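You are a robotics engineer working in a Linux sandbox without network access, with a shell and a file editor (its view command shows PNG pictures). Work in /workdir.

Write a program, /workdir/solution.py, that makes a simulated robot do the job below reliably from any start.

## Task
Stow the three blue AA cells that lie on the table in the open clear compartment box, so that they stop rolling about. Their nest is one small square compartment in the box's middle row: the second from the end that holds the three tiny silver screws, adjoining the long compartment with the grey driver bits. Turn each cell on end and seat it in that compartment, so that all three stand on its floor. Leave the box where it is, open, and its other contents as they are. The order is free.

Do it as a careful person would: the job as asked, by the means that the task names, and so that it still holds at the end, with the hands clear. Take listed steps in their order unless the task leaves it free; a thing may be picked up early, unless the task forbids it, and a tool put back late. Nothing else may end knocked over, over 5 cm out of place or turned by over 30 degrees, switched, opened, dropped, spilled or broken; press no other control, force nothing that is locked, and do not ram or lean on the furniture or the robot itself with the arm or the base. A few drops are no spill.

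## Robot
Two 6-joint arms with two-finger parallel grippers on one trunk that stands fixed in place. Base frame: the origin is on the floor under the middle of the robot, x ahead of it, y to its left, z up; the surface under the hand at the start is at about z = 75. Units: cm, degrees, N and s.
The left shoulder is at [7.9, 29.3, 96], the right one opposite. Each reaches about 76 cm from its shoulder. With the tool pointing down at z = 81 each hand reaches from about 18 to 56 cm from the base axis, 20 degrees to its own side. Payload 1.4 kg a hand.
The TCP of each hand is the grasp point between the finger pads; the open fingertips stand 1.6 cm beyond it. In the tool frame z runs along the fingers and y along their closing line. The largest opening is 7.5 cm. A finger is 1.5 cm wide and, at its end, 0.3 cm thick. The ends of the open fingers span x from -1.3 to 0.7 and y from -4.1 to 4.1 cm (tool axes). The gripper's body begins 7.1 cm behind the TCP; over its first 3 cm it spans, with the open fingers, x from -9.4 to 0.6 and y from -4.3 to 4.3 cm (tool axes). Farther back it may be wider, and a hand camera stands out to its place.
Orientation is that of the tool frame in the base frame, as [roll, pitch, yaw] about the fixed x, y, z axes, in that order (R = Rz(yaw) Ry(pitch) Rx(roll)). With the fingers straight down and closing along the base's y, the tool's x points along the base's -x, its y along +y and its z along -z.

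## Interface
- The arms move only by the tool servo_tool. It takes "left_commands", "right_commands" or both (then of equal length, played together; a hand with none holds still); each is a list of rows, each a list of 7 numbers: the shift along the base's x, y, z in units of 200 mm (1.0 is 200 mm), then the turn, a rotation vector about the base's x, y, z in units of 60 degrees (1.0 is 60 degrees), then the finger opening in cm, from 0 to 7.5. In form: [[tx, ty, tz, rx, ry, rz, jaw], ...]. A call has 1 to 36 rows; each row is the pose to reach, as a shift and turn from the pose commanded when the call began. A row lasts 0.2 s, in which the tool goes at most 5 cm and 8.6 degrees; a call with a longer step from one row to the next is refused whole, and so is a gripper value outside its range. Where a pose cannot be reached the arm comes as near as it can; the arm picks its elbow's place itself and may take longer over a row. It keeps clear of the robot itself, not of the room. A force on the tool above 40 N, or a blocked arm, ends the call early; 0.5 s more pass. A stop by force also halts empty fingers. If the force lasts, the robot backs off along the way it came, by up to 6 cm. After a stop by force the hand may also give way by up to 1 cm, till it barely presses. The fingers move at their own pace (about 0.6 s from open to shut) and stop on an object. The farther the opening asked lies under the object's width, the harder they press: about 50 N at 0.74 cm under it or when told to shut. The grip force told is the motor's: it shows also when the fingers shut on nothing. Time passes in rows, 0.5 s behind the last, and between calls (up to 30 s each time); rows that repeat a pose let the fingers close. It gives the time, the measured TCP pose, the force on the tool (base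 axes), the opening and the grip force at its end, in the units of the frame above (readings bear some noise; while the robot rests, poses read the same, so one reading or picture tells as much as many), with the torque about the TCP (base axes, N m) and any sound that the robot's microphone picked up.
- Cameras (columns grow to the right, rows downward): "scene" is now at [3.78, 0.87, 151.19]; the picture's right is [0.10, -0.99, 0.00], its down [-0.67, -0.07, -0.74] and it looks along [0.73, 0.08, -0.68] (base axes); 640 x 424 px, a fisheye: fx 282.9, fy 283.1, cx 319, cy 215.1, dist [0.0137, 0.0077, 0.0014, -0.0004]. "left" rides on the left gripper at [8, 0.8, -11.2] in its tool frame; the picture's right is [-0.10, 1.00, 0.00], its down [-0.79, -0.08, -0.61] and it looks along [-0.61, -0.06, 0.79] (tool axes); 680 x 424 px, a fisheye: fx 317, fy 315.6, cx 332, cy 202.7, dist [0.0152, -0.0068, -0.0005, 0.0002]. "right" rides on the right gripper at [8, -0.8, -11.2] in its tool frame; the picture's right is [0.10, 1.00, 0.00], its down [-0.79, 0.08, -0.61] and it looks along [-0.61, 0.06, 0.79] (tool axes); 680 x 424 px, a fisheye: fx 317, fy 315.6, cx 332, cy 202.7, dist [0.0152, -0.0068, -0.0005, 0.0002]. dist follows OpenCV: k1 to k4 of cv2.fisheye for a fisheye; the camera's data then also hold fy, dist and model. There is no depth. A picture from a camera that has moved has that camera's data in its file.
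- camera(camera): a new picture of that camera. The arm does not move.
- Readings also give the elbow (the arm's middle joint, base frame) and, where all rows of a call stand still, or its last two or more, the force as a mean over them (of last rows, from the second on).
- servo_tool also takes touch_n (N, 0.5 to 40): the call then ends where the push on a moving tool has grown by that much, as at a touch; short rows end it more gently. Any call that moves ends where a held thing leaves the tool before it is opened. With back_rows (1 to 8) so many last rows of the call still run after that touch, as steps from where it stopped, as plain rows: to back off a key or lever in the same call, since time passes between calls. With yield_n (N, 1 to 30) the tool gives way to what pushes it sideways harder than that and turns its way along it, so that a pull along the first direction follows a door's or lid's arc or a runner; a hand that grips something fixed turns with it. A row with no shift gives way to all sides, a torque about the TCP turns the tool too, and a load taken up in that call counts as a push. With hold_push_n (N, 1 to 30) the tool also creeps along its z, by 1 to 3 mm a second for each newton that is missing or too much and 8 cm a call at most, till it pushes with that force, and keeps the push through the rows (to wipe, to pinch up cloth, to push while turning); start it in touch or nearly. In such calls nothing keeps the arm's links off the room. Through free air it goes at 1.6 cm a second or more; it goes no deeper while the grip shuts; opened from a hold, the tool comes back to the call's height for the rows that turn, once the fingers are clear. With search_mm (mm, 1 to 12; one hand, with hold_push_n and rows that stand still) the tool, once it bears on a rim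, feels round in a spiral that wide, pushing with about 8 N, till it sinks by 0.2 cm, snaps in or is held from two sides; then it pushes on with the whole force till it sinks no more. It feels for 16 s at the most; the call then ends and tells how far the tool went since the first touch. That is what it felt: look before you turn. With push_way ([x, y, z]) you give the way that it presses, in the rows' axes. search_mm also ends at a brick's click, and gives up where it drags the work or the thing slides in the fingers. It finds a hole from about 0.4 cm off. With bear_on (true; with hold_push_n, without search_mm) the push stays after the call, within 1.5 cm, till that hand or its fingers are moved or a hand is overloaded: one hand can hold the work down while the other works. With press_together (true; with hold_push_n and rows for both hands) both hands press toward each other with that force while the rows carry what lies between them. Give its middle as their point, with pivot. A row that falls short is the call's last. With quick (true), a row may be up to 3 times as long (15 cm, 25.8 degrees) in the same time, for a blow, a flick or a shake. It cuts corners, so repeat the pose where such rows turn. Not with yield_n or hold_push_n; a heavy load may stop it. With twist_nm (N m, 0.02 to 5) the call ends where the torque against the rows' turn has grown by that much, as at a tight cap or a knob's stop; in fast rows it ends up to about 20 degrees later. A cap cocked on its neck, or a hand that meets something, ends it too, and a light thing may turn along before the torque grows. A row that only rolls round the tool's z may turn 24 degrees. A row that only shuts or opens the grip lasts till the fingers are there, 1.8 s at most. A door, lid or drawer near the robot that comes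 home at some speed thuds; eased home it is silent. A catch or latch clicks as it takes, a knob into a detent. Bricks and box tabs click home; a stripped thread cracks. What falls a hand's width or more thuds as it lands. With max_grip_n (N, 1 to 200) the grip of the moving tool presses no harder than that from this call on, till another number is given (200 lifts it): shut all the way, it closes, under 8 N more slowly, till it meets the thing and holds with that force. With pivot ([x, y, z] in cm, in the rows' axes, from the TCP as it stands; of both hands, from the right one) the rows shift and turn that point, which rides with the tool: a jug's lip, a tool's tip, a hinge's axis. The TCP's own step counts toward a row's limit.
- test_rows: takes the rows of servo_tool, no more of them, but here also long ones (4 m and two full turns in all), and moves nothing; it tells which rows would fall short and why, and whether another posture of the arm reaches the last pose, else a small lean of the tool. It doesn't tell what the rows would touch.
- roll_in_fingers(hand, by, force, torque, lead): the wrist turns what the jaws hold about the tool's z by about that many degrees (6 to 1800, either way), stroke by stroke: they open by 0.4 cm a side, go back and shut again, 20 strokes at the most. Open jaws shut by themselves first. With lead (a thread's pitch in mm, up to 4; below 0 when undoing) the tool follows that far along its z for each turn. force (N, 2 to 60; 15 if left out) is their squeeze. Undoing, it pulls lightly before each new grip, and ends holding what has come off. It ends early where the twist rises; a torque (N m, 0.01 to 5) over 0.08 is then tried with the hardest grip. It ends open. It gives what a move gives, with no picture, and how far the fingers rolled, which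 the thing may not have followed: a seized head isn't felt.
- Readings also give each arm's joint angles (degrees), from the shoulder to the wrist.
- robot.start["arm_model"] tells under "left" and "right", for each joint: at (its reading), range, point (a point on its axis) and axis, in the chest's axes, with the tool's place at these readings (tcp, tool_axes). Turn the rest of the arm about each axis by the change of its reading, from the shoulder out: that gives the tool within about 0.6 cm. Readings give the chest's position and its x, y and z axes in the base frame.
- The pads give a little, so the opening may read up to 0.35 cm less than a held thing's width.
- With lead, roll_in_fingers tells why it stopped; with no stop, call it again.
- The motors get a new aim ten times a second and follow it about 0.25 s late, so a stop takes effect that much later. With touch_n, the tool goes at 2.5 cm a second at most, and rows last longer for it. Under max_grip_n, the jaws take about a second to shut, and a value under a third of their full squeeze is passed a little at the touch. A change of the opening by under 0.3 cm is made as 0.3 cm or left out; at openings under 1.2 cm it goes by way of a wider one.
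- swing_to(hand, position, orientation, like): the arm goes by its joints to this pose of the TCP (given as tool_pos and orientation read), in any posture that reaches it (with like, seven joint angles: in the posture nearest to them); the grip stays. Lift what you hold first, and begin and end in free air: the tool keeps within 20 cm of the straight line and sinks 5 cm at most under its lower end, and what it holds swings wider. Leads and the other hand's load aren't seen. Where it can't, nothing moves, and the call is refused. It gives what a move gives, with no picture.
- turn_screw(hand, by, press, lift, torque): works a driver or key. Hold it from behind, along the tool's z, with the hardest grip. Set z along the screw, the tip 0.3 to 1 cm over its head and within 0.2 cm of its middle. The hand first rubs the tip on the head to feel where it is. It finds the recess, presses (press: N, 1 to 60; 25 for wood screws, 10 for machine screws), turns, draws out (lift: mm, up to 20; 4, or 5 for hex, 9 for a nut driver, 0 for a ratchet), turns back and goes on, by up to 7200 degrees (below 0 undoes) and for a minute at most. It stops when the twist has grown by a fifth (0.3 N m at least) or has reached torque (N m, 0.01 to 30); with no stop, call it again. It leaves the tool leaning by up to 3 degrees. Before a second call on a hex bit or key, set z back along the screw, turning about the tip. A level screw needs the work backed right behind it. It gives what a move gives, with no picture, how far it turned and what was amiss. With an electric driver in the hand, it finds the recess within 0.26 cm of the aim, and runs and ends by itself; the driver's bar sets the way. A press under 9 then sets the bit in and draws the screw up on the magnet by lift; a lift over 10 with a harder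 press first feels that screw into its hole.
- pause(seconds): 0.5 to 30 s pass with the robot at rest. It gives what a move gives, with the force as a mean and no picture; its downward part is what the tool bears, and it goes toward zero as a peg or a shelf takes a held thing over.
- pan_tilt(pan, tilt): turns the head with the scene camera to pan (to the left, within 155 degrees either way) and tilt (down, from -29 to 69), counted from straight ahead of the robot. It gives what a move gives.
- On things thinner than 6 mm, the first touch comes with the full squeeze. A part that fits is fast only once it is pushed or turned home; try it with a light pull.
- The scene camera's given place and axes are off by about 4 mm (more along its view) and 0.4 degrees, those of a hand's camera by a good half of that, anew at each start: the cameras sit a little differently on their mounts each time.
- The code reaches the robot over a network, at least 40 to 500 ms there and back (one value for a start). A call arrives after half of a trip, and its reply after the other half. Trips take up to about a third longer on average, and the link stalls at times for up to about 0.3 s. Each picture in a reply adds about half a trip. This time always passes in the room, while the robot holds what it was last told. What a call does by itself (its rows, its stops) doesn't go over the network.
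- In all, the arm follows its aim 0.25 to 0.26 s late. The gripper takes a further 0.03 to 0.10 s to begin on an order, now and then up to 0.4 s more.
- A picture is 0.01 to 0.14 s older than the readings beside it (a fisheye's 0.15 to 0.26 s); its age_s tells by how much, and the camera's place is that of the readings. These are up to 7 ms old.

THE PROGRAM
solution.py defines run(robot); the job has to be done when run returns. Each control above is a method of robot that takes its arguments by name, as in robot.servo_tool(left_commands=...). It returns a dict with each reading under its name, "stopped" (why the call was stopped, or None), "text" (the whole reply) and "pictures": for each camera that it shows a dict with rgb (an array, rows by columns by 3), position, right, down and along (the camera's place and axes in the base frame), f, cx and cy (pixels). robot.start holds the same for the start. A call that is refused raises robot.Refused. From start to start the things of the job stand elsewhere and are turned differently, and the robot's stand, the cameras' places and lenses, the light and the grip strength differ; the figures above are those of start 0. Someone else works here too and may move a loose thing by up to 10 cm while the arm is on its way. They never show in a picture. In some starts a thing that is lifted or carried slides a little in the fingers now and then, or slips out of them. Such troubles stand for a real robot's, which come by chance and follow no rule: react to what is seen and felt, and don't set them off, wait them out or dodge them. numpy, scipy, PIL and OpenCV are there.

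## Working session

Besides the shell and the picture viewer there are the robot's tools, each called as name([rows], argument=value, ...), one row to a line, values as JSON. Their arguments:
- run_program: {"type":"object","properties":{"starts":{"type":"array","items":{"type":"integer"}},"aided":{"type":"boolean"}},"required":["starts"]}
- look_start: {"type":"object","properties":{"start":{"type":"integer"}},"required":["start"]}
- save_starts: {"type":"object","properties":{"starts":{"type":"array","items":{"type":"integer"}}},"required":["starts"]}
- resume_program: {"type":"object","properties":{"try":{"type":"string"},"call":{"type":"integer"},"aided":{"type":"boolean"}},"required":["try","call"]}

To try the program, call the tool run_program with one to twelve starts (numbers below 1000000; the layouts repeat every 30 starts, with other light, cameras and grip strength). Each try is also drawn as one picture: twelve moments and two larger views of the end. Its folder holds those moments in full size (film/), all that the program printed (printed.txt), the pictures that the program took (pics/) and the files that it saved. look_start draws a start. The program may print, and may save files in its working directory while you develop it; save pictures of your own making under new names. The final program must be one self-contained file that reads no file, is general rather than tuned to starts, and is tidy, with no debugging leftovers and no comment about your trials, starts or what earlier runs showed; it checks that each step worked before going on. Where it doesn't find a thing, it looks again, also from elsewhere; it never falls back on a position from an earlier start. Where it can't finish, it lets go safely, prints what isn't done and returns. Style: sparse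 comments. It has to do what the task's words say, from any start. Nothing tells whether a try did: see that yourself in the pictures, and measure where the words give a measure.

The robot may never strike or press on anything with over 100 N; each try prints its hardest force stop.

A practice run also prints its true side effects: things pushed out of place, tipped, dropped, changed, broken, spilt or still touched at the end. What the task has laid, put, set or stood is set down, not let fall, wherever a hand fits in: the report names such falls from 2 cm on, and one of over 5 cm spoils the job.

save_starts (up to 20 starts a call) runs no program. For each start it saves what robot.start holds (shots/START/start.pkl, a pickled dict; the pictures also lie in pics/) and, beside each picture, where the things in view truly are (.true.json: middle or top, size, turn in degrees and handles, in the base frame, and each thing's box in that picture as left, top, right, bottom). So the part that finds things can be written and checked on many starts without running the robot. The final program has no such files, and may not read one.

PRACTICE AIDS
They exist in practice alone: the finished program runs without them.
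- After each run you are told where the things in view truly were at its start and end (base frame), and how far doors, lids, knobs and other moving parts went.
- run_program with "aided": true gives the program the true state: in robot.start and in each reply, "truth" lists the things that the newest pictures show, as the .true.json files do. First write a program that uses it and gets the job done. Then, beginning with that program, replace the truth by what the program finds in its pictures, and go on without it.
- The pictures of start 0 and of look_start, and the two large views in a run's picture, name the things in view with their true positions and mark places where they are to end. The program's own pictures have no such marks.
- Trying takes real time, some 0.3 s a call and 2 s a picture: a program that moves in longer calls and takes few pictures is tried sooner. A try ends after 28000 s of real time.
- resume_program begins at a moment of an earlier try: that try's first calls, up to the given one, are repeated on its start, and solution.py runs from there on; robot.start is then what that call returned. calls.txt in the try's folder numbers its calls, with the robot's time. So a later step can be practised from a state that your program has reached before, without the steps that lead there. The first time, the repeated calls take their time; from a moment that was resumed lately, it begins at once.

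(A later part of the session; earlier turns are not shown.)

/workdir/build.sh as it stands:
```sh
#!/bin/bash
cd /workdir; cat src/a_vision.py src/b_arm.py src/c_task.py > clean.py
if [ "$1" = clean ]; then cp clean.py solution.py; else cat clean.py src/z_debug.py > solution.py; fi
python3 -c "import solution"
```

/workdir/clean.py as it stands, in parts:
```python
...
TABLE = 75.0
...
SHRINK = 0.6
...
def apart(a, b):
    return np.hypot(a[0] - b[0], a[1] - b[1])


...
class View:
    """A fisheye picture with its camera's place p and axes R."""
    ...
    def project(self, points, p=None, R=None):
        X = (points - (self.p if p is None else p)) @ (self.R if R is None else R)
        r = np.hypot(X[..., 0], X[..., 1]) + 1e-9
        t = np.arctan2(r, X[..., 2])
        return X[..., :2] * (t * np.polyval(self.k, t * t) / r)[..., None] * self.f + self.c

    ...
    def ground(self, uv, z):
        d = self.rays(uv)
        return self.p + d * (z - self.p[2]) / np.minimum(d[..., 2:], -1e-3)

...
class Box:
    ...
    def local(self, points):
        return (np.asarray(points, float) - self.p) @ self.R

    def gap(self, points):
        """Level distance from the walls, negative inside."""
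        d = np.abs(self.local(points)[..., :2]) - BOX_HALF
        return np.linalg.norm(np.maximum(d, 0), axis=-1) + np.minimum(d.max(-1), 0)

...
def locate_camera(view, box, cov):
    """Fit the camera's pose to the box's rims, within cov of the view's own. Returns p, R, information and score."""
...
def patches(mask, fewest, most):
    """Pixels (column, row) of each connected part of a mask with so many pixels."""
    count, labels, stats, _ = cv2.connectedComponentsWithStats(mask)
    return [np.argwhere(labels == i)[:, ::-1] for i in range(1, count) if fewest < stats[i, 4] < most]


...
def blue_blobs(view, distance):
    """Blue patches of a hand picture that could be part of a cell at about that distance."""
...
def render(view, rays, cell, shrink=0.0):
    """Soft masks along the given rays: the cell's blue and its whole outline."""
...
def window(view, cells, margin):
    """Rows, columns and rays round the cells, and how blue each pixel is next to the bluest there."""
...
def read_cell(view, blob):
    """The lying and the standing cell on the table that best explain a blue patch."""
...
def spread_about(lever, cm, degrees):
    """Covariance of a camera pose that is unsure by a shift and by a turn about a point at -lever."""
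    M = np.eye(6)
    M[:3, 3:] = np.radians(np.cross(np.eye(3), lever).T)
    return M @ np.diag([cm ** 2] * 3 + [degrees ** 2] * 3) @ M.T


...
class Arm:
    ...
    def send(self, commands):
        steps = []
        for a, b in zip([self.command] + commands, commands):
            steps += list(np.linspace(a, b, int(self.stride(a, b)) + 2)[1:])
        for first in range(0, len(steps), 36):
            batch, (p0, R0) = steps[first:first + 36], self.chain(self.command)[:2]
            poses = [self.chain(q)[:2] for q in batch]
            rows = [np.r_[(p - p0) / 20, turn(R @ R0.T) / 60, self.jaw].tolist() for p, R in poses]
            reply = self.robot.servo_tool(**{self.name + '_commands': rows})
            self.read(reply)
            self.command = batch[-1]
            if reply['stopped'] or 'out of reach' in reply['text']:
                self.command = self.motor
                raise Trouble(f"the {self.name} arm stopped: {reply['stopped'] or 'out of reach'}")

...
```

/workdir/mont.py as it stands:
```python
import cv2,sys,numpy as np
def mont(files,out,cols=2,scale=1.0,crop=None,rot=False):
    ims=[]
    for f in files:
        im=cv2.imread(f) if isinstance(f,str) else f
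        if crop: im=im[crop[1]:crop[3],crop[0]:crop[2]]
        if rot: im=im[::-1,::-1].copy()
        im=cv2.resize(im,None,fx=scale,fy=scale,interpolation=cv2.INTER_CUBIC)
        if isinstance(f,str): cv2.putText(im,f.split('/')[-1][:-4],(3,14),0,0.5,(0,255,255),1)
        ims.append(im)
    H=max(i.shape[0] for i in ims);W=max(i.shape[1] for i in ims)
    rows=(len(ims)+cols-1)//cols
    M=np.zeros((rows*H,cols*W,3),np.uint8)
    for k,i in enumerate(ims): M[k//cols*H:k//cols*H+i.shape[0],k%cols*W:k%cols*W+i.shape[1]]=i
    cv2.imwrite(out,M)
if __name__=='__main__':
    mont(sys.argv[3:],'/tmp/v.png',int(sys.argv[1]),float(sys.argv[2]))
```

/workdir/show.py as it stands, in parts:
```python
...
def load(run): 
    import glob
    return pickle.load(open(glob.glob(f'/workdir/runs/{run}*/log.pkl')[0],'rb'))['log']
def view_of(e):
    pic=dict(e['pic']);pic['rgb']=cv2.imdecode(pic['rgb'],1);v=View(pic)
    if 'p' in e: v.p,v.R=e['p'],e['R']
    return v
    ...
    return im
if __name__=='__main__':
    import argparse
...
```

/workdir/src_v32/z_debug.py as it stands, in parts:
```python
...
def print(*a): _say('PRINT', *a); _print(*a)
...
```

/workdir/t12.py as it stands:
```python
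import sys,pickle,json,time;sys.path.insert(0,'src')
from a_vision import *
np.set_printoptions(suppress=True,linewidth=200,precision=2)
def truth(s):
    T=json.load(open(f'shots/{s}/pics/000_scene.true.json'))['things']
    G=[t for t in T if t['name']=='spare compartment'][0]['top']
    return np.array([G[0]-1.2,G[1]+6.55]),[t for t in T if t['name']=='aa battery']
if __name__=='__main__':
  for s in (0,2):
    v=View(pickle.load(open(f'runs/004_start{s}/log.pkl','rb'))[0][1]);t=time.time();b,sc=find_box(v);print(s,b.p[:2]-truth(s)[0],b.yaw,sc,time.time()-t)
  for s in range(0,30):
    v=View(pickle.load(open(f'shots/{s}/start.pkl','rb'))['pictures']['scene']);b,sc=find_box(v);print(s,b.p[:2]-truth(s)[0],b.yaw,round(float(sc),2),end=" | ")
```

```bash
cd /workdir && ./build.sh clean && rm -rf src_v33 && cp -r src src_v33 && cp solution.py solution_v33_clean.py && python3 t16.py | grep -c -E "FAIL|BAD"; python3 -m pyflakes solution.py 2>&1 | head -3; awk 'length>120' solution.py; grep -n -E "blue_and_dark|_say|truth" solution.py
```

```text
0
python3.13: No module named pyflakes
```

run_program(starts=[1040,1041,1042,1043,1044,1045,1046,1047,1048,1049])

```text
start 1040: the program ran to its end; ended at 572 s after 331 calls; force stops 0; side effects: none; picture: runs/038_start1040/film.png
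truly, at the start (base frame, cm): aa battery middle [43.8, 8.4, 75.7], turned 151.0 degrees; spare compartment top [47.9, -16.6, 75.2], turned 90.0 degrees; aa battery middle [50.3, -35.2, 75.7], turned -127.0 degrees; aa battery middle [38.0, 23.0, 75.7], turned -167.0 degrees; bit holder middle [40.9, -15.1, 75.6], turned 88.0 degrees; flat driver bit middle [42.1, -17.4, 75.5], turned -90.0 degrees; cross driver bit middle [42.1, -16.4, 75.5], turned -92.0 degrees; black screw middle [42.4, -10.7, 75.5], turned 83.0 degrees; steel bolt middle [40.8, -9.3, 75.4], turned 96.0 degrees; steel bolt middle [40.5, -8.9, 75.4], turned -83.0 degrees; steel bolt middle [40.7, -7.8, 75.4], turned 94.0 degrees; brass bolt middle [41.1, -7.2, 75.4], turned -88.0 degrees; steel bolt middle [40.8, -6.3, 75.4], turned 89.0 degrees; nylon wing screw middle [40.7, -2.2, 75.5], turned -90.0 degrees; compartment box middle [46.8, -10.0, 76.9], turned 90.0 degrees; nylon wing screw middle [40.5, -3.1, 75.5], turned 90.0 degrees
truly, at the end (base frame, cm): aa battery middle [49.0, -17.4, 77.7], turned 164.0 degrees; spare compartment top [48.0, -16.6, 75.2], turned 90.0 degrees; aa battery middle [46.8, -17.6, 77.7], turned 164.0 degrees; aa battery middle [47.9, -16.0, 77.7], turned 164.0 degrees; flat driver bit middle [42.1, -17.4, 75.5], turned -90.0 degrees; cross driver bit middle [42.1, -16.4, 75.5], turned -92.0 degrees; rudder middle [63.4, 50.7, 90.6], turned to 0.0 degrees (shut 0.0, open 25.0); bit holder middle [40.9, -15.1, 75.7], turned 88.0 degrees; elevator middle [64.1, 50.9, 84.2], turned to -0.0 degrees (shut 0.0, open 25.0); servo lead hank middle [54.6, -20.2, 76.7], turned 90.0 degrees; black screw middle [42.5, -10.7, 75.5], turned 83.0 degrees; steel bolt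 middle [40.8, -9.3, 75.5], turned 96.0 degrees; steel bolt middle [40.5, -8.9, 75.5], turned -83.0 degrees; steel bolt middle [40.7, -7.8, 75.5], turned 94.0 degrees; compartment box middle [46.8, -10.0, 76.9], turned 90.0 degrees; brass bolt middle [41.1, -7.2, 75.5], turned -88.0 degrees
truly, parts that move: rudder turns from 0 (shut) to 25 (open) degrees: 0 at the start, 0 to 0 on the way, 0 at the end; elevator turns from 0 (shut) to 25 (open) degrees: -0 at the start, -0 to -0 on the way, -0 at the end
Setback: the right arm stopped: stopped in row 32 (right hand): the held thing left the tool; the commanded pose is now the measured one
Setback: the cell is not where it was
Setback: the cell is not where it was
Setback: the cell is not where it was

start 1041: the program ran to its end; ended at 527 s after 293 calls; force stops 0; side effects: none; picture: runs/038_start1041/film.png
truly, at the start (base frame, cm): aa battery middle [43.3, 15.1, 75.7], turned 161.0 degrees; spare compartment top [47.9, -16.6, 75.2], turned 90.0 degrees; aa battery middle [47.1, -27.2, 75.7], turned -76.0 degrees; aa battery middle [36.2, 20.2, 75.7], turned -129.0 degrees; bit holder middle [40.9, -15.1, 75.6], turned 88.0 degrees; black screw middle [40.0, -12.2, 75.5], turned 44.0 degrees; cross driver bit middle [42.1, -16.4, 75.5], turned -92.0 degrees; flat driver bit middle [42.1, -17.4, 75.5], turned -90.0 degrees; black screw middle [42.4, -10.7, 75.5], turned 83.0 degrees; steel bolt middle [40.5, -8.9, 75.4], turned -83.0 degrees; steel bolt middle [40.7, -7.8, 75.4], turned 94.0 degrees; brass bolt middle [41.1, -7.2, 75.4], turned -88.0 degrees; steel bolt middle [40.8, -6.3, 75.4], turned 89.0 degrees; compartment box middle [46.8, -10.0, 76.9], turned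 90.0 degrees; nylon wing screw middle [40.5, -4.9, 75.5], turned 90.0 degrees; nylon wing screw middle [40.7, -4.0, 75.5], turned -90.0 degrees
truly, at the end (base frame, cm): aa battery middle [48.9, -17.4, 77.7], turned 164.0 degrees; spare compartment top [48.0, -16.6, 75.2], turned 90.0 degrees; aa battery middle [47.2, -17.5, 77.7], turned 164.0 degrees; aa battery middle [48.1, -15.4, 77.7], turned 164.0 degrees; flat driver bit middle [42.1, -17.4, 75.5], turned -90.0 degrees; rudder middle [63.4, 50.7, 90.6], turned to 0.0 degrees (shut 0.0, open 25.0); cross driver bit middle [42.1, -16.4, 75.5], turned -92.0 degrees; bit holder middle [41.0, -15.1, 75.6], turned 88.0 degrees; elevator middle [64.1, 50.9, 84.2], turned to -0.0 degrees (shut 0.0, open 25.0); black screw middle [40.0, -12.2, 75.5], turned 44.0 degrees; servo lead hank middle [54.6, -20.2, 76.7], turned 90.0 degrees; black screw middle [42.5, -10.7, 75.5], turned 83.0 degrees; steel bolt middle [40.8, -9.3, 75.4], turned 96.0 degrees; steel bolt middle [40.5, -8.9, 75.4], turned -83.0 degrees; steel bolt middle [40.7, -7.8, 75.4], turned 94.0 degrees; compartment box middle [46.8, -10.0, 76.9], turned 90.0 degrees
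truly, parts that move: rudder turns from 0 (shut) to 25 (open) degrees: 0 at the start, 0 to 0 on the way, 0 at the end; elevator turns from 0 (shut) to 25 (open) degrees: -0 at the start, -0 to -0 on the way, -0 at the end

start 1042: the program ran to its end; ended at 478 s after 280 calls; force stops 0; side effects: none; picture: runs/038_start1042/film.png
truly, at the start (base frame, cm): aa battery middle [48.0, 22.1, 75.7], turned -95.0 degrees; spare compartment top [42.9, -11.6, 75.2], turned 90.0 degrees; aa battery middle [47.4, -22.0, 75.7], turned 136.0 degrees; aa battery middle [28.9, 29.6, 75.7], turned -115.0 degrees; bit holder middle [35.9, -10.1, 75.6], turned 88.0 degrees; steel bolt middle [35.8, -4.3, 75.4], turned 96.0 degrees; steel bolt middle [35.5, -3.9, 75.4], turned -83.0 degrees; steel bolt middle [35.7, -2.8, 75.4], turned 94.0 degrees; black screw middle [37.4, -5.7, 75.5], turned 83.0 degrees; cross driver bit middle [37.1, -11.4, 75.5], turned -92.0 degrees; steel bolt middle [35.8, -1.3, 75.4], turned 89.0 degrees; flat driver bit middle [37.1, -12.4, 75.5], turned -90.0 degrees; nylon wing screw middle [35.5, 0.1, 75.5], turned 90.0 degrees; nylon wing screw middle [35.7, 1.0, 75.5], turned -90.0 degrees; nylon wing screw middle [35.5, 1.9, 75.5], turned 90.0 degrees; rudder middle [58.4, 55.7, 90.6], turned to 0.0 degrees (shut 0.0, open 25.0)
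truly, at the end (base frame, cm): aa battery middle [44.0, -12.5, 77.7], turned 164.0 degrees; spare compartment top [42.9, -11.6, 75.2], turned 90.0 degrees; aa battery middle [41.8, -12.5, 77.7], turned 164.0 degrees; aa battery middle [42.7, -10.6, 77.7], turned -152.0 degrees; rudder middle [58.4, 55.7, 90.6], turned to 0.0 degrees (shut 0.0, open 25.0); elevator middle [59.1, 55.9, 84.2], turned to -0.0 degrees (shut 0.0, open 25.0); flat driver bit middle [37.1, -12.4, 75.5], turned -90.0 degrees; cross driver bit middle [37.1, -11.4, 75.5], turned -92.0 degrees; pliers middle [60.8, -46.7, 75.8], turned -118.0 degrees; bit holder middle [35.9, -10.1, 75.6], turned 88.0 degrees; hex nut middle [36.2, 7.0, 75.4], turned 176.0 degrees; servo lead hank middle [49.6, -15.1, 76.7], turned 90.0 degrees; tail wheel middle [60.8, 55.6, 76.3], turned to -0.0 degrees (shut 0.0, open 360.0); nylon wing screw middle [35.7, 2.8, 75.5], turned -90.0 degrees
truly, parts that move: rudder turns from 0 (shut) to 25 (open) degrees: 0 at the start, 0 to 0 on the way, 0 at the end; elevator turns from 0 (shut) to 25 (open) degrees: -0 at the start, -0 to -0 on the way, -0 at the end; tail wheel turns from 0 (shut) to 360 (open) degrees: -0 at the start, -0 to -0 on the way, -0 at the end; compartment box lid turns from 0 (shut) to 181 (open) degrees: 181 at the start, 181 to 181 on the way, 181 at the end; left box catch turns from 0 (shut) to 80 (open) degrees: 80 at the start, 80 to 80 on the way, 80 at the end

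start 1043: the program ran to its end; ended at 479 s after 280 calls; force stops 0; side effects: none; picture: runs/038_start1043/film.png
truly, at the start (base frame, cm): aa battery middle [42.6, 22.6, 75.7], turned -25.0 degrees; spare compartment top [43.0, -11.6, 75.2], turned 90.0 degrees; aa battery middle [38.3, -27.5, 75.7], turned 161.0 degrees; aa battery middle [32.9, 30.0, 75.7], turned -173.0 degrees; bit holder middle [35.9, -10.1, 75.6], turned 88.0 degrees; black screw middle [35.0, -7.2, 75.5], turned 44.0 degrees; cross driver bit middle [37.1, -11.4, 75.5], turned -92.0 degrees; flat driver bit middle [37.1, -12.4, 75.5], turned -90.0 degrees; black screw middle [37.5, -5.7, 75.5], turned 83.0 degrees; steel bolt middle [35.8, -4.3, 75.4], turned 96.0 degrees; steel bolt middle [35.5, -3.9, 75.4], turned -83.0 degrees; steel bolt middle [35.7, -2.8, 75.4], turned 94.0 degrees; brass bolt middle [36.1, -2.1, 75.4], turned -88.0 degrees; steel bolt middle [35.8, -1.3, 75.4], turned 89.0 degrees; compartment box middle [41.8, -5.0, 76.9], turned 90.0 degrees; nylon wing screw middle [35.5, 0.1, 75.5], turned 90.0 degrees
truly, at the end (base frame, cm): aa battery middle [44.0, -12.5, 77.7], turned 164.0 degrees; spare compartment top [43.0, -11.6, 75.2], turned 90.0 degrees; aa battery middle [42.0, -12.3, 77.7], turned 164.0 degrees; aa battery middle [43.0, -10.8, 77.7], turned 164.0 degrees; rudder middle [58.4, 55.7, 90.6], turned to 0.0 degrees (shut 0.0, open 25.0); elevator middle [59.1, 55.9, 84.2], turned to -0.0 degrees (shut 0.0, open 25.0); flat driver bit middle [37.1, -12.4, 75.5], turned -90.0 degrees; cross driver bit middle [37.1, -11.4, 75.5], turned -92.0 degrees; pliers middle [60.8, -46.7, 75.8], turned -118.0 degrees; bit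 holder middle [36.0, -10.1, 75.6], turned 88.0 degrees; servo lead hank middle [49.6, -15.1, 76.7], turned 90.0 degrees; black screw middle [35.0, -7.2, 75.5], turned 44.0 degrees; tail wheel middle [60.8, 55.6, 76.3], turned to -0.0 degrees (shut 0.0, open 360.0); hex nut middle [34.6, 6.6, 75.4], turned 130.0 degrees; hex nut middle [36.2, 7.0, 75.4], turned 176.0 degrees; black screw middle [37.5, -5.7, 75.5], turned 83.0 degrees
truly, parts that move: rudder turns from 0 (shut) to 25 (open) degrees: 0 at the start, 0 to 0 on the way, 0 at the end; elevator turns from 0 (shut) to 25 (open) degrees: -0 at the start, -0 to -0 on the way, -0 at the end; tail wheel turns from 0 (shut) to 360 (open) degrees: -0 at the start, -0 to -0 on the way, -0 at the end

start 1044: the program ran to its end; ended at 592 s after 283 calls; force stops 0; side effects: none; picture: runs/038_start1044/film.png
truly, at the start (base frame, cm): aa battery middle [46.4, 17.4, 75.7], turned 120.0 degrees; spare compartment top [42.9, -16.6, 75.2], turned 90.0 degrees; aa battery middle [37.9, -33.7, 75.7], turned -8.0 degrees; aa battery middle [28.2, 18.0, 75.7], turned -74.0 degrees; flat driver bit middle [37.1, -17.4, 75.5], turned -90.0 degrees; bit holder middle [35.9, -15.1, 75.6], turned 88.0 degrees; cross driver bit middle [37.1, -16.4, 75.5], turned -92.0 degrees; black screw middle [35.0, -12.2, 75.5], turned 44.0 degrees; black screw middle [37.4, -10.7, 75.5], turned 83.0 degrees; steel bolt middle [35.8, -9.3, 75.4], turned 96.0 degrees; steel bolt middle [35.5, -8.9, 75.4], turned -83.0 degrees; compartment box middle [41.8, -10.0, 76.9], turned 90.0 degrees; steel bolt middle [35.7, -7.8, 75.4], turned 94.0 degrees; brass bolt middle [36.1, -7.2, 75.4], turned -88.0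 degrees; steel bolt middle [35.8, -6.3, 75.4], turned 89.0 degrees; servo lead hank middle [49.6, -20.2, 76.7], turned 90.0 degrees
truly, at the end (base frame, cm): aa battery middle [42.9, -15.9, 77.7], turned 179.0 degrees; spare compartment top [43.0, -16.6, 75.2], turned 90.0 degrees; aa battery middle [41.8, -17.7, 77.7], turned 164.0 degrees; aa battery middle [44.0, -17.6, 77.7], turned 164.0 degrees; rudder middle [58.4, 50.7, 90.6], turned to 0.0 degrees (shut 0.0, open 25.0); elevator middle [59.1, 50.9, 84.2], turned to -0.0 degrees (shut 0.0, open 25.0); flat driver bit middle [37.1, -17.3, 75.5], turned -90.0 degrees; cross driver bit middle [37.1, -16.4, 75.5], turned -92.0 degrees; bit holder middle [36.0, -15.1, 75.7], turned 88.0 degrees; servo lead hank middle [49.6, -20.1, 76.7], turned 90.0 degrees; black screw middle [35.0, -12.2, 75.5], turned 44.0 degrees; pliers middle [60.8, -51.7, 75.8], turned -118.0 degrees; tail wheel middle [60.8, 50.6, 76.3], turned to -0.0 degrees (shut 0.0, open 360.0); black screw middle [37.5, -10.7, 75.5], turned 83.0 degrees; steel bolt middle [35.8, -9.3, 75.5], turned 96.0 degrees; steel bolt middle [35.5, -8.9, 75.5], turned -83.0 degrees
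truly, parts that move: rudder turns from 0 (shut) to 25 (open) degrees: 0 at the start, 0 to 0 on the way, 0 at the end; elevator turns from 0 (shut) to 25 (open) degrees: -0 at the start, -0 to -0 on the way, -0 at the end; tail wheel turns from 0 (shut) to 360 (open) degrees: -0 at the start, -0 to -0 on the way, -0 at the end

start 1045: the program ran to its end; ended at 576 s after 323 calls; force stops 0; side effects: none; picture: runs/038_start1045/film.png
truly, at the start (base frame, cm): aa battery middle [56.9, 20.6, 75.7], turned 118.0 degrees; spare compartment top [47.9, -11.6, 75.2], turned 90.0 degrees; aa battery middle [38.3, -29.0, 75.7], turned -83.0 degrees; aa battery middle [37.5, 13.2, 75.7], turned 159.0 degrees; flat driver bit middle [42.1, -12.4, 75.5], turned -90.0 degrees; bit holder middle [40.9, -10.1, 75.6], turned 88.0 degrees; cross driver bit middle [42.1, -11.4, 75.5], turned -92.0 degrees; black screw middle [42.4, -5.7, 75.5], turned 83.0 degrees; steel bolt middle [40.8, -4.3, 75.4], turned 96.0 degrees; steel bolt middle [40.5, -3.9, 75.4], turned -83.0 degrees; steel bolt middle [40.7, -2.8, 75.4], turned 94.0 degrees; compartment box middle [46.8, -5.0, 76.9], turned 90.0 degrees; brass bolt middle [41.1, -2.2, 75.4], turned -88.0 degrees; steel bolt middle [40.8, -1.3, 75.4], turned 89.0 degrees; nylon wing screw middle [40.5, 0.1, 75.5], turned 90.0 degrees; servo lead hank middle [54.6, -15.2, 76.7], turned 90.0 degrees
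truly, at the end (base frame, cm): aa battery middle [48.0, -10.9, 77.7], turned 175.0 degrees; spare compartment top [48.0, -11.6, 75.2], turned 90.0 degrees; aa battery middle [47.1, -12.7, 77.7], turned 164.0 degrees; aa battery middle [49.2, -12.5, 77.7], turned 164.0 degrees; rudder middle [63.4, 55.7, 90.6], turned to 0.0 degrees (shut 0.0, open 25.0); flat driver bit middle [42.1, -12.4, 75.5], turned -90.0 degrees; elevator middle [64.1, 55.9, 84.2], turned to -0.0 degrees (shut 0.0, open 25.0); cross driver bit middle [42.1, -11.4, 75.5], turned -92.0 degrees; bit holder middle [41.0, -10.1, 75.6], turned 88.0 degrees; black screw middle [40.0, -7.2, 75.5], turned 44.0 degrees; servo lead hank middle [54.6, -15.2, 76.7], turned 90.0 degrees; hex nut middle [39.6, 6.6, 75.4], turned 130.0 degrees; hex nut middle [41.2, 7.0, 75.4], turned 176.0 degrees; pliers middle [65.8, -46.7, 75.8], turned -118.0 degrees; tail wheel middle [65.8, 55.6, 76.3], turned to -0.0 degrees (shut 0.0, open 360.0)
truly, parts that move: rudder turns from 0 (shut) to 25 (open) degrees: 0 at the start, 0 to 0 on the way, 0 at the end; elevator turns from 0 (shut) to 25 (open) degrees: -0 at the start, -0 to -0 on the way, -0 at the end; compartment box lid turns from 0 (shut) to 181 (open) degrees: 181 at the start, 181 to 181 on the way, 181 at the end; tail wheel turns from 0 (shut) to 360 (open) degrees: -0 at the start, -0 to -0 on the way, -0 at the end
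Setback: there is no way to carry the cell

start 1046: the program ran to its end; ended at 566 s after 307 calls; force stops 0; side effects: none; picture: runs/038_start1046/film.png
truly, at the start (base frame, cm): aa battery middle [49.9, 23.3, 75.7], turned -35.0 degrees; spare compartment top [48.0, -6.6, 75.2], turned 90.0 degrees; aa battery middle [45.0, -35.8, 75.7], turned 59.0 degrees; aa battery middle [40.7, 22.8, 75.7], turned 129.0 degrees; flat driver bit middle [42.1, -7.4, 75.5], turned -90.0 degrees; cross driver bit middle [42.1, -6.4, 75.5], turned -92.0 degrees; bit holder middle [40.9, -5.1, 75.6], turned 88.0 degrees; black screw middle [40.0, -2.2, 75.5], turned 44.0 degrees; black screw middle [42.4, -0.7, 75.5], turned 83.0 degrees; steel bolt middle [40.8, 0.7, 75.4], turned 96.0 degrees; steel bolt middle [40.5, 1.1, 75.4], turned -83.0 degrees; servo lead hank middle [54.6, -10.2, 76.7], turned 90.0 degrees; compartment box middle [46.8, 0.0, 76.9], turned 90.0 degrees; steel bolt middle [40.7, 2.2, 75.4], turned 94.0 degrees; brass bolt middle [41.1, 2.8, 75.4], turned -88.0 degrees; steel bolt middle [40.8, 3.7, 75.4], turned 89.0 degrees
truly, at the end (base frame, cm): aa battery middle [47.7, -5.5, 77.7], turned 164.0 degrees; spare compartment top [48.0, -6.6, 75.2], turned 90.0 degrees; aa battery middle [46.9, -7.7, 77.7], turned 164.0 degrees; aa battery middle [49.0, -7.6, 77.7], turned 164.0 degrees; hex nut middle [39.6, 11.6, 75.4], turned 130.0 degrees; rudder middle [63.4, 60.7, 90.6], turned to 0.0 degrees (shut 0.0, open 25.0); hex nut middle [39.6, 9.9, 75.4], turned 107.0 degrees; nylon wing screw middle [40.7, 7.8, 75.5], turned -90.0 degrees; elevator middle [64.1, 60.9, 84.2], turned to -0.0 degrees (shut 0.0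, open 25.0); nylon wing screw middle [40.5, 6.9, 75.5], turned 90.0 degrees; nylon wing screw middle [40.7, 6.0, 75.5], turned -90.0 degrees; pliers middle [65.8, -41.7, 75.8], turned -118.0 degrees; flat driver bit middle [42.1, -7.4, 75.5], turned -90.0 degrees; nylon wing screw middle [40.5, 5.1, 75.5], turned 90.0 degrees; cross driver bit middle [42.1, -6.4, 75.5], turned -92.0 degrees
truly, parts that move: rudder turns from 0 (shut) to 25 (open) degrees: 0 at the start, 0 to 0 on the way, 0 at the end; elevator turns from 0 (shut) to 25 (open) degrees: -0 at the start, -0 to -0 on the way, -0 at the end; servo tester power button slides from 0 (shut) to 2 (open) mm: -0 at the start, -0 to -0 on the way, -0 at the end; servo tester knob turns from -120 (shut) to 120 (open) degrees: -120 at the start, -120 to -120 on the way, -120 at the end; compartment box lid turns from 0 (shut) to 181 (open) degrees: 181 at the start, 181 to 181 on the way, 181 at the end

start 1047: the program ran to its end; ended at 540 s after 265 calls; force stops 0; side effects: none; picture: runs/038_start1047/film.png
truly, at the start (base frame, cm): aa battery middle [54.0, 6.4, 75.7], turned 31.0 degrees; spare compartment top [52.9, -16.6, 75.2], turned 90.0 degrees; aa battery middle [36.3, -37.4, 75.7], turned -89.0 degrees; aa battery middle [39.8, 14.4, 75.7], turned -143.0 degrees; bit holder middle [45.9, -15.1, 75.6], turned 88.0 degrees; flat driver bit middle [47.1, -17.4, 75.5], turned -90.0 degrees; cross driver bit middle [47.1, -16.4, 75.5], turned -92.0 degrees; steel bolt middle [45.5, -8.9, 75.4], turned -83.0 degrees; steel bolt middle [45.7, -7.8, 75.4], turned 94.0 degrees; compartment box middle [51.8, -10.0, 76.9], turned 90.0 degrees; nylon wing screw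 middle [45.7, -4.0, 75.5], turned -90.0 degrees; nylon wing screw middle [45.5, -3.1, 75.5], turned 90.0 degrees; nylon wing screw middle [45.7, -2.2, 75.5], turned -90.0 degrees; servo lead hank middle [59.6, -20.2, 76.7], turned 90.0 degrees; servo lead hank middle [59.6, -13.9, 76.4], turned 90.0 degrees; servo lead hank middle [59.6, -6.0, 76.4], turned 90.0 degrees
truly, at the end (base frame, cm): aa battery middle [52.8, -15.7, 77.7], turned 164.0 degrees; spare compartment top [53.0, -16.6, 75.2], turned 90.0 degrees; aa battery middle [52.1, -17.6, 77.7], turned 164.0 degrees; aa battery middle [54.1, -17.6, 77.7], turned 158.0 degrees; flat driver bit middle [47.1, -17.4, 75.5], turned -90.0 degrees; cross driver bit middle [47.1, -16.4, 75.5], turned -92.0 degrees; bit holder middle [46.0, -15.1, 75.6], turned 88.0 degrees; rudder middle [68.4, 50.7, 90.6], turned to 0.0 degrees (shut 0.0, open 25.0); black screw middle [47.5, -10.7, 75.5], turned 83.0 degrees; steel bolt middle [45.8, -9.3, 75.4], turned 96.0 degrees; servo lead hank middle [59.6, -20.2, 76.7], turned 90.0 degrees; steel bolt middle [45.5, -8.9, 75.4], turned -83.0 degrees; elevator middle [69.1, 50.9, 84.2], turned to -0.0 degrees (shut 0.0, open 25.0); steel bolt middle [45.7, -7.8, 75.4], turned 94.0 degrees
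truly, parts that move: rudder turns from 0 (shut) to 25 (open) degrees: 0 at the start, 0 to 0 on the way, 0 at the end; elevator turns from 0 (shut) to 25 (open) degrees: -0 at the start, -0 to -0 on the way, -0 at the end; compartment box lid turns from 0 (shut) to 181 (open) degrees: 181 at the start, 181 to 181 on the way, 181 at the end

start 1048: the program ran to its end; ended at 698 s after 358 calls; force stops 0; side effects: none; picture: runs/038_start1048/film.png
truly, at the start (base frame, cm): aa battery middle [55.6, 16.2, 75.7], turned 163.0 degrees; spare compartment top [52.9, -11.6, 75.2], turned 90.0 degrees; aa battery middle [45.4, -23.6, 75.7], turned -38.0 degrees; aa battery middle [49.1, 16.8, 75.7], turned -82.0 degrees; bit holder middle [45.9, -10.1, 75.6], turned 88.0 degrees; flat driver bit middle [47.1, -12.4, 75.5], turned -90.0 degrees; cross driver bit middle [47.1, -11.4, 75.5], turned -92.0 degrees; steel bolt middle [45.5, -3.9, 75.4], turned -83.0 degrees; nylon wing screw middle [45.5, 0.1, 75.5], turned 90.0 degrees; nylon wing screw middle [45.7, 1.0, 75.5], turned -90.0 degrees; nylon wing screw middle [45.5, 1.9, 75.5], turned 90.0 degrees; compartment box middle [51.8, -5.0, 76.9], turned 90.0 degrees; nylon wing screw middle [45.7, 2.8, 75.5], turned -90.0 degrees; servo lead hank middle [59.6, -15.2, 76.7], turned 90.0 degrees; servo lead hank middle [59.6, -8.9, 76.4], turned 90.0 degrees; servo lead hank middle [59.6, -1.0, 76.4], turned 90.0 degrees
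truly, at the end (base frame, cm): aa battery middle [54.2, -12.6, 77.7], turned 164.0 degrees; spare compartment top [53.0, -11.6, 75.2], turned 90.0 degrees; aa battery middle [52.2, -12.7, 77.7], turned 164.0 degrees; aa battery middle [52.9, -10.6, 77.7], turned 144.0 degrees; short screw middle [45.6, -16.8, 75.4], turned 141.0 degrees; short screw middle [47.7, -16.5, 75.4], turned -6.0 degrees; short screw middle [46.8, -15.6, 75.4], turned -82.0 degrees; flat driver bit middle [47.1, -12.4, 75.5], turned -90.0 degrees; cross driver bit middle [47.1, -11.4, 75.5], turned -92.0 degrees; bit holder middle [46.0, -10.1, 75.7], turned 88.0 degrees; rudder middle [68.4, 55.7, 90.6], turned to 0.0 degrees (shut 0.0, open 25.0); hex nut middle [44.6, 6.6, 75.4], turned 130.0 degrees
truly, parts that move: rudder turns from 0 (shut) to 25 (open) degrees: 0 at the start, 0 to 0 on the way, 0 at the end; compartment box lid turns from 0 (shut) to 181 (open) degrees: 181 at the start, 181 to 181 on the way, 181 at the end
Setback: something is in the way of the right hand

start 1049: the program ran to its end; ended at 457 s after 280 calls; force stops 0; side effects: none; picture: runs/038_start1049/film.png
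truly, at the start (base frame, cm): aa battery middle [54.0, 17.8, 75.7], turned -155.0 degrees; spare compartment top [48.0, -6.6, 75.2], turned 90.0 degrees; aa battery middle [47.3, -20.1, 75.7], turned -35.0 degrees; aa battery middle [33.0, 18.6, 75.7], turned 65.0 degrees; bit holder middle [40.9, -5.1, 75.6], turned 88.0 degrees; flat driver bit middle [42.1, -7.4, 75.5], turned -90.0 degrees; cross driver bit middle [42.1, -6.4, 75.5], turned -92.0 degrees; steel bolt middle [40.8, 0.7, 75.4], turned 96.0 degrees; steel bolt middle [40.5, 1.1, 75.4], turned -83.0 degrees; steel bolt middle [40.7, 2.2, 75.4], turned 94.0 degrees; steel bolt middle [40.8, 3.7, 75.4], turned 89.0 degrees; compartment box middle [46.8, 0.0, 76.9], turned 90.0 degrees; nylon wing screw middle [40.7, 6.0, 75.5], turned -90.0 degrees; nylon wing screw middle [40.5, 6.9, 75.5], turned 90.0 degrees; servo lead hank middle [54.6, -10.2, 76.7], turned 90.0 degrees; nylon wing screw middle [40.7, 7.8, 75.5], turned -90.0 degrees
truly, at the end (base frame, cm): aa battery middle [47.9, -5.7, 77.7], turned 156.0 degrees; spare compartment top [48.0, -6.6, 75.2], turned 90.0 degrees; aa battery middle [46.9, -7.6, 77.7], turned 164.0 degrees; aa battery middle [49.1, -7.5, 77.7], turned 164.0 degrees; hex nut middle [41.2, 12.0, 75.4], turned 176.0 degrees; rudder middle [63.4, 60.7, 90.6], turned to 0.0 degrees (shut 0.0, open 25.0); hex nut middle [41.2, 10.3, 75.4], turned 153.0 degrees; elevator middle [64.1, 60.9, 84.2], turned to -0.0 degrees (shut 0.0, open 25.0); nylon wing screw middle [40.7, 7.8, 75.5], turned -90.0 degrees; nylon wing screw middle [40.5, 6.9, 75.5], turned 90.0 degrees; nylon wing screw middle [40.7, 6.0, 75.5], turned -90.0 degrees; pliers middle [65.8, -41.7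, 75.8], turned -118.0 degrees; flat driver bit middle [42.1, -7.4, 75.5], turned -90.0 degrees; nylon wing screw middle [40.5, 5.1, 75.5], turned 90.0 degrees; cross driver bit middle [42.1, -6.4, 75.5], turned -92.0 degrees
truly, parts that move: rudder turns from 0 (shut) to 25 (open) degrees: 0 at the start, 0 to 0 on the way, 0 at the end; elevator turns from 0 (shut) to 25 (open) degrees: -0 at the start, -0 to -0 on the way, -0 at the end; compartment box lid turns from 0 (shut) to 181 (open) degrees: 181 at the start, 181 to 181 on the way, 181 at the end
```

```bash
cd /workdir; for s in 1040 1045 1048; do echo == $s; grep -n -E "pan_tilt" runs/038_start$s/calls.txt | tr '\n' ';'; echo; ls runs/038_start$s/pics | grep png | sed 's/.png//;s/_right/r/;s/_left/l/;s/_scene/S/' | tr '\n' ' '; echo; done
```

```text
== 1040
5:5 9.0 s pan_tilt;106:106 188.2 s pan_tilt;198:198 348.1 s pan_tilt;251:251 452.1 s pan_tilt;261:261 466.9 s pan_tilt;271:271 481.9 s pan_tilt;281:281 496.9 s pan_tilt;
000l 000r 000S 008S 010r 013r 016r 018r 021r 023r 026r 028r 031r 033r 036r 038r 061r 063r 084r 091r 096r 103r 105r 119r 121r 123r 130S 132l 134l 137l 139l 141l 144l 146l 166r 168r 187r 193r 196r 205r 208r 221r 223r 225r 232S 234l 236l 257r 259r 275r 289S 291r 293r 299S 301r 303r 309S 311r 313r 319S 321r 323r 325r 333r 337r 345r 348r 362r 364r 366r 
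== 1045
5:5 7.4 s pan_tilt;101:101 180.1 s pan_tilt;204:204 368.9 s pan_tilt;228:228 406.5 s pan_tilt;
000l 000r 000S 008S 011r 013r 016r 018r 021r 023r 027r 029r 032r 035r 054r 057r 080r 088r 092r 098r 102r 116r 118r 120r 127S 129l 131l 134l 136l 138l 141l 143l 145l 147l 170r 173r 175r 177r 198r 204r 207r 216r 218r 231r 233r 235r 242S 244l 246l 267S 269l 271l 298r 300r 302r 304r 322r 329r 333r 335r 343r 346r 358r 361r 363r 
== 1048
5:5 7.5 s pan_tilt;107:107 201.1 s pan_tilt;217:217 433.8 s pan_tilt;309:309 612.4 s pan_tilt;
000l 000r 000S 008S 011r 013r 016r 018r 021r 024r 027r 029r 033r 036r 056r 059r 083r 093r 097r 106r 110r 124r 127r 129r 135S 137l 139l 142l 144l 146l 149l 151l 168l 174r 176r 182l 188r 190r 210r 221r 225r 246r 249r 251r 257S 259l 261l 284r 286r 288r 290r 309r 316r 319r 329r 331r 344r 346r 348r 355S 357r 359r 366r 372r 381r 384r 396r 398r 401r 
```

```bash
cd /workdir && d=runs/038_start1040/pics; python3 mont.py 3 0.62 $d/275_right.png $d/289_scene.png $d/291_right.png $d/293_right.png $d/303_right.png $d/313_right.png $d/321_right.png $d/323_right.png $d/325_right.png
```

```text
(no output)
```

View /tmp/v.png

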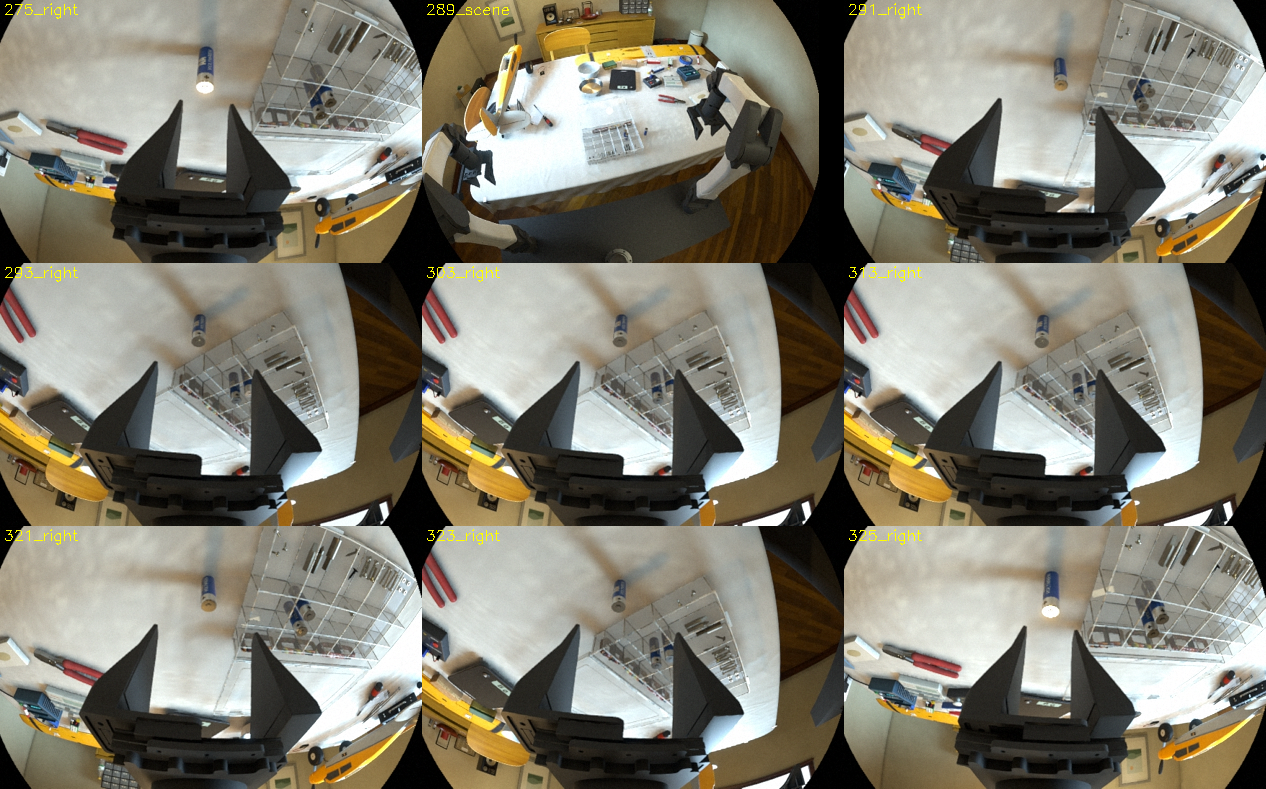

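```bash
cd /workdir && cat > t46.py <<'E'
from show import *
import json
np.set_printoptions(suppress=True,precision=2,linewidth=200)
d=sys.argv[1];b=Box(*map(float,sys.argv[2].split(',')));ims=[]
for n in sys.argv[3:]:
    pic=json.load(open(f'{d}/pics/{n}.json'));pic['rgb']=cv2.imread(f'{d}/pics/{n}.png')[...,::-1];v=View(pic)
    for cm,deg in((1.2,4),(.3,.6)):
        p,R,_,sc=locate_camera(v,b,spread_about(-v.R[:,2]*14,cm,deg));v.p,v.R=p,R
    print(n,'fix',round(sc,2),v.p)
    for blob in blue_blobs(v,22):
        s=v.ground(blob,TABLE+1).mean(0)
        if b.gap(s)<0 or apart(s,v.p)>25: continue
        fits=read_cell(v,blob);print('  blob',len(blob),b.local(s),[('lean %.0f az %.0f mis %.2f ev %.1f'%(f.lean,f.a[2],f.misfit,f.evidence),b.local(f.p)) for f in fits])
        u,w=blob.mean(0).astype(int);rows,cols,rays,seen=window(v,[fits[1]],1.2)
        for k,layer in enumerate((None,seen,render(v,rays,fits[1],SHRINK)[0])):
            im=v.rgb.copy()
            if k: im[rows,cols]=layer[:,None]*255
            ims.append(im[max(w-50,0):w+50,u-50:u+50,::-1].astype(np.uint8))
mont(ims,'/tmp/v.png',6,2.0)
E
python3 t46.py runs/038_start1040 46.8,-10,0 291_right 293_right 303_right 313_right 321_right 323_right; sed -n '/def observe/,/def inspect/p' src/c_task.py
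```

```text
291_right fix 0.92 [ 35.69 -29.49  96.32]
  blob 250 [  0.75 -17.31  76.  ] [('lean 90 az 0 mis 0.43 ev 1.4', array([  1.66, -17.27,  75.66])), ('lean 0 az 1 mis 0.26 ev 0.0', array([  0.67, -17.45,  77.49]))]
293_right fix 0.9 [ 40.02 -35.73  96.12]
303_right fix 0.88 [ 40.03 -35.73  96.03]
313_right fix 0.91 [ 40.04 -35.7   95.94]
321_right fix 0.91 [ 37.39 -28.74  94.52]
  blob 307 [  0.67 -17.34  76.  ] [('lean 90 az 0 mis 0.46 ev 1.7', array([  1.72, -17.28,  75.64])), ('lean 0 az 1 mis 0.28 ev 0.0', array([  0.67, -17.45,  77.49]))]
323_right fix 0.85 [ 39.9  -35.72  96.03]
  blob 281 [  0.7  -17.37  76.  ] [('lean 90 az 0 mis 0.47 ev 1.9', array([  1.38, -16.6 ,  75.66])), ('lean 0 az 1 mis 0.27 ev 0.0', array([  0.67, -17.42,  77.49]))]
    def observe(self, arm, cell):
        """Update a loose cell from a hand picture. Returns how far off it was."""
        view = self.look(arm)
        others = [other for other in self.loose + self.seated if other is not cell]
        blobs = blue_blobs(view, np.linalg.norm(view.p - cell.p))
        spots = [(view.ground(blob, TABLE + 1).mean(0), blob) for blob in blobs]
        for spot, blob in sorted(spots, key=lambda s: apart(s[0], cell.p)):
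            if apart(spot, cell.p) > 14 or any(apart(spot, other.p) < min(3, apart(spot, cell.p)) for other in others):
                continue
            fits = read_cell(view, blob)
            agree = [(fit.lean < 45) == (cell.lean < 45) and apart(fit.p, cell.p) < 1.4 for fit in fits]
            costs = [fit.misfit - 0.1 * same for fit, same in zip(fits, agree)]
            found = fits[np.argmin(costs)]
            if found.misfit < 0.4 and self.on_table(found.p):
                break
        else:
            self.loose.remove(cell)
            raise Trouble('the cell is not where it was')
        off = apart(found.p, cell.p) + 6 * np.linalg.norm(np.cross(found.a, cell.a))
        if found.lean < 45:
            found.evidence = float(agree[1])
        elif cell.misfit is not None and off < 3.5:
            evidence = found.evidence + np.sign(found.a @ cell.a) * cell.evidence
            if evidence < 0:
                found.p, found.a = found.p + sum(BLUE) * found.a, -found.a
            found.evidence = abs(evidence)
        elif costs[1] - costs[0] < 0.08:
            found.evidence = 0.0
        off += 10 * (found.a @ cell.a < 0)
        cell.p, cell.a, cell.misfit, cell.evidence, cell.seen_by = found.p, found.a, found.misfit, found.evidence, arm
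        cell.doubted = cell.doubted and off < 0.7
        return off

    def viewpoint(self, arm, cell, twist):
        """A hand pose that shows the cell from obliquely above, or None."""
        yaw = bearing(cell.p - arm.shoulder) + twist
        for tilt in (10, 5, 20, 30, 40):
            R = tool(yaw, tilt)
            p = cell.p - R @ arm.mount - 22 * tool(yaw, max(30, tilt + 12))[:, 2]
            if arm.solve(p, R, margin=4) is not None and self.clear(arm, p, R, WIDE, margin=0.5):
                return p, R
        return None

    def inspect(self, cell, arm=None):
```

View /tmp/v.png

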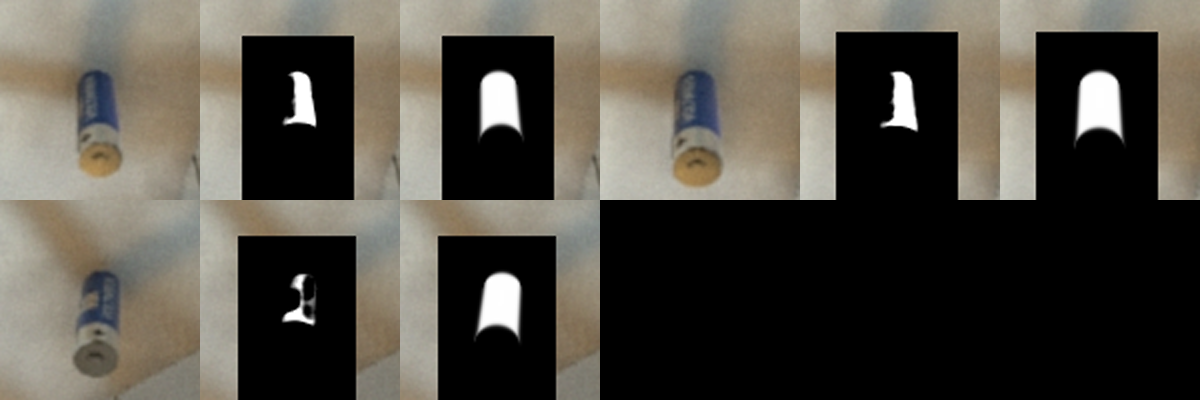

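```bash
cd /workdir && cat > t47.py <<'E'
from show import *
import json,glob
from multiprocessing import Pool
np.set_printoptions(suppress=True,precision=2,linewidth=200)
def blobs(view,distance,lim):
    scale = view.f[0] / distance
    peak = cv2.dilate(cv2.GaussianBlur(view.blue, (0, 0), 0.07 * scale), np.ones((int(5 * scale) | 1,) * 2))
    mask = ((view.blue > 0.45 * np.minimum(peak, 0.5)) & (peak > lim)).astype(np.uint8)
    mask = cv2.morphologyEx(mask, cv2.MORPH_OPEN, np.ones((int(0.12 * scale) | 1,) * 2))
    mask = cv2.morphologyEx(mask, cv2.MORPH_CLOSE, np.ones((int(1.1 * scale) | 1,) * 2))
    return patches(mask, 0.5 * scale ** 2, 30 * scale ** 2),peak
def one(d):
    out=[]
    try: L=pickle.load(open(d+'/log.pkl','rb'))['log']
    except OSError: return out
    for e in L:
        if e['cam']=='scene' or len(e.get('cells',[]))!=1 or 'audit' in e: continue
        p,a=e['cells'][0];b=Box(*e['box']['p'][:2],e['box']['yaw'])
        if p[2]>77.8 or b.gap(p)<0: continue
        v=view_of(e);dist=np.linalg.norm(v.p-p);r=[]
        T=[t['centre'] for t in e['truth'] or [] if 'battery' in t['name']]
        for lim in(0.2,0.15,0.12):
            B,peak=blobs(v,dist,lim);u,w=v.project(p).astype(int);F=[]
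            for bl in B:
                s=v.ground(bl,76).mean(0)
                if apart(s,p)<14 and b.gap(s)>0 and all(apart(s,t)>3.5 for t in T+[p]): F.append(round(min(f.misfit for f in read_cell(v,bl)),2))
            r.append((F,max([len(bl) for bl in B if apart(v.ground(bl,76).mean(0),p)<2.5] or [0])/(v.f[0]/dist)**2))
        out.append((d[5:],e['n'],abs(a[2])>.7,peak[w,u],r,bool(T)))
    return out
if __name__=='__main__':
    for n in('291','293','303','313','323'):
        f=f'runs/038_start1040/pics/{n}_right';pic=json.load(open(f+'.json'));pic['rgb']=cv2.imread(f+'.png')[...,::-1];v=View(pic)
        B,peak=blobs(v,22,0.2);print(n,peak[105,330].round(3),[[len(b) for b in blobs(v,22,l)[0] if np.abs(b.mean(0)-[330,105]).max()<45] for l in(.2,.15,.12)])
    O=sum(Pool(2).map(one,sorted(glob.glob('runs/02[4-9]*')+glob.glob('runs/03[0167]*'))),[])
    for st in(0,1):
        X=np.array([o[3] for o in O if o[2]==st]);print('standing' if st else 'lying',len(X),'peak',np.percentile(X,[0,1,5,50]),'area',np.percentile([o[4][0][1] for o in O if o[2]==st],[0,1,5,50]))
    for k in range(3): print(k,sorted(sum([o[4][k][0] for o in O if o[5]],[]))[:14],len(sum([o[4][k][0] for o in O if o[5]],[])))
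E
time OMP_NUM_THREADS=1 OPENBLAS_NUM_THREADS=1 python3 t47.py
```

```text
291 0.262 [[250], [250], [250]]
293 0.198 [[], [246], [246]]
303 0.198 [[], [226], [226]]
313 0.193 [[], [284], [284]]
323 0.204 [[281], [281], [281]]
lying 289 peak [0.35 0.37 0.39 0.48] area [1.57 1.99 2.96 3.83]
standing 84 peak [0.23 0.24 0.26 0.32] area [1.43 1.7  1.94 2.4 ]
0 [] 0
1 [np.float64(0.35), np.float64(0.46), np.float64(0.51), np.float64(0.71)] 4
2 [np.float64(0.34), np.float64(0.44), np.float64(0.48), np.float64(0.5), np.float64(0.61), np.float64(0.62), np.float64(0.65), np.float64(0.66), np.float64(0.77), np.float64(0.79), np.float64(0.81), np.float64(1.25), np.float64(1.35)] 13
real	0m17.632s
user	0m29.199s
sys	0m0.800s
```

```bash
cd /workdir && sed -i 's/for lim in(0.2,0.15,0.12)/for lim in(0.18,0.17,0.16)/' t47.py && OMP_NUM_THREADS=1 python3 t47.py | tail -3; d=runs/038_start1045/pics; e=runs/038_start1048/pics; python3 mont.py 3 0.62 $d/244_left.png $d/246_left.png $d/271_left.png $e/344_right.png $e/348_right.png $e/331_right.png $e/355_scene.png $e/357_right.png $e/359_right.png; sed -n '205,228p' runs/038_start1045/calls.txt | tr '\n' ';'; echo;  sed -n '262,309p' runs/038_start1048/calls.txt | sed 's/servo_tool/sv/' | tr '\n' ';'
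```

```text
0 [] 0
1 [] 0
2 [] 0
205 370.3 s pause;206 370.5 s camera;207 375.8 s servo_tool;208 376.0 s camera;209 380.3 s servo_tool;210 380.6 s camera;211 382.5 s servo_tool;212 384.8 s servo_tool;213 385.7 s servo_tool;214 387.1 s servo_tool;215 388.3 s servo_tool;216 389.7 s servo_tool;217 390.7 s servo_tool;218 391.6 s servo_tool;219 392.6 s servo_tool;220 393.5 s servo_tool;221 394.6 s servo_tool;222 395.6 s servo_tool;223 397.0 s servo_tool;224 398.9 s servo_tool;225 400.7 s servo_tool;226 404.0 s servo_tool;227 404.9 s swing_to;228 406.5 s pan_tilt;
262 531.3 s sv;263 532.5 s sv;264 533.6 s sv;265 535.1 s sv;266 536.8 s sv;267 542.4 s sv;268 542.8 s camera;269 544.5 s sv;270 546.9 s sv;271 548.4 s sv;272 551.3 s sv;273 554.8 s sv;274 555.2 s camera;275 557.6 s sv;276 559.3 s sv;277 559.7 s camera;278 561.2 s sv;279 562.4 s sv;280 563.5 s sv;281 564.7 s sv;282 565.8 s sv;283 566.9 s sv;284 567.9 s sv;285 569.0 s sv;286 570.1 s sv;287 570.5 s camera;288 572.9 s sv;289 573.3 s camera;290 574.9 s sv;291 576.1 s sv;292 577.2 s sv;293 578.3 s sv;294 579.4 s sv;295 580.7 s sv;296 581.7 s sv;297 583.2 s sv;298 585.3 s sv;299 586.8 s sv;300 591.9 s sv;301 592.2 s camera;302 596.2 s sv;303 596.6 s camera;304 600.6 s sv;305 600.9 s camera;306 605.3 s sv;307 609.6 s sv;308 610.7 s swing_to;309 612.4 s pan_tilt;
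```

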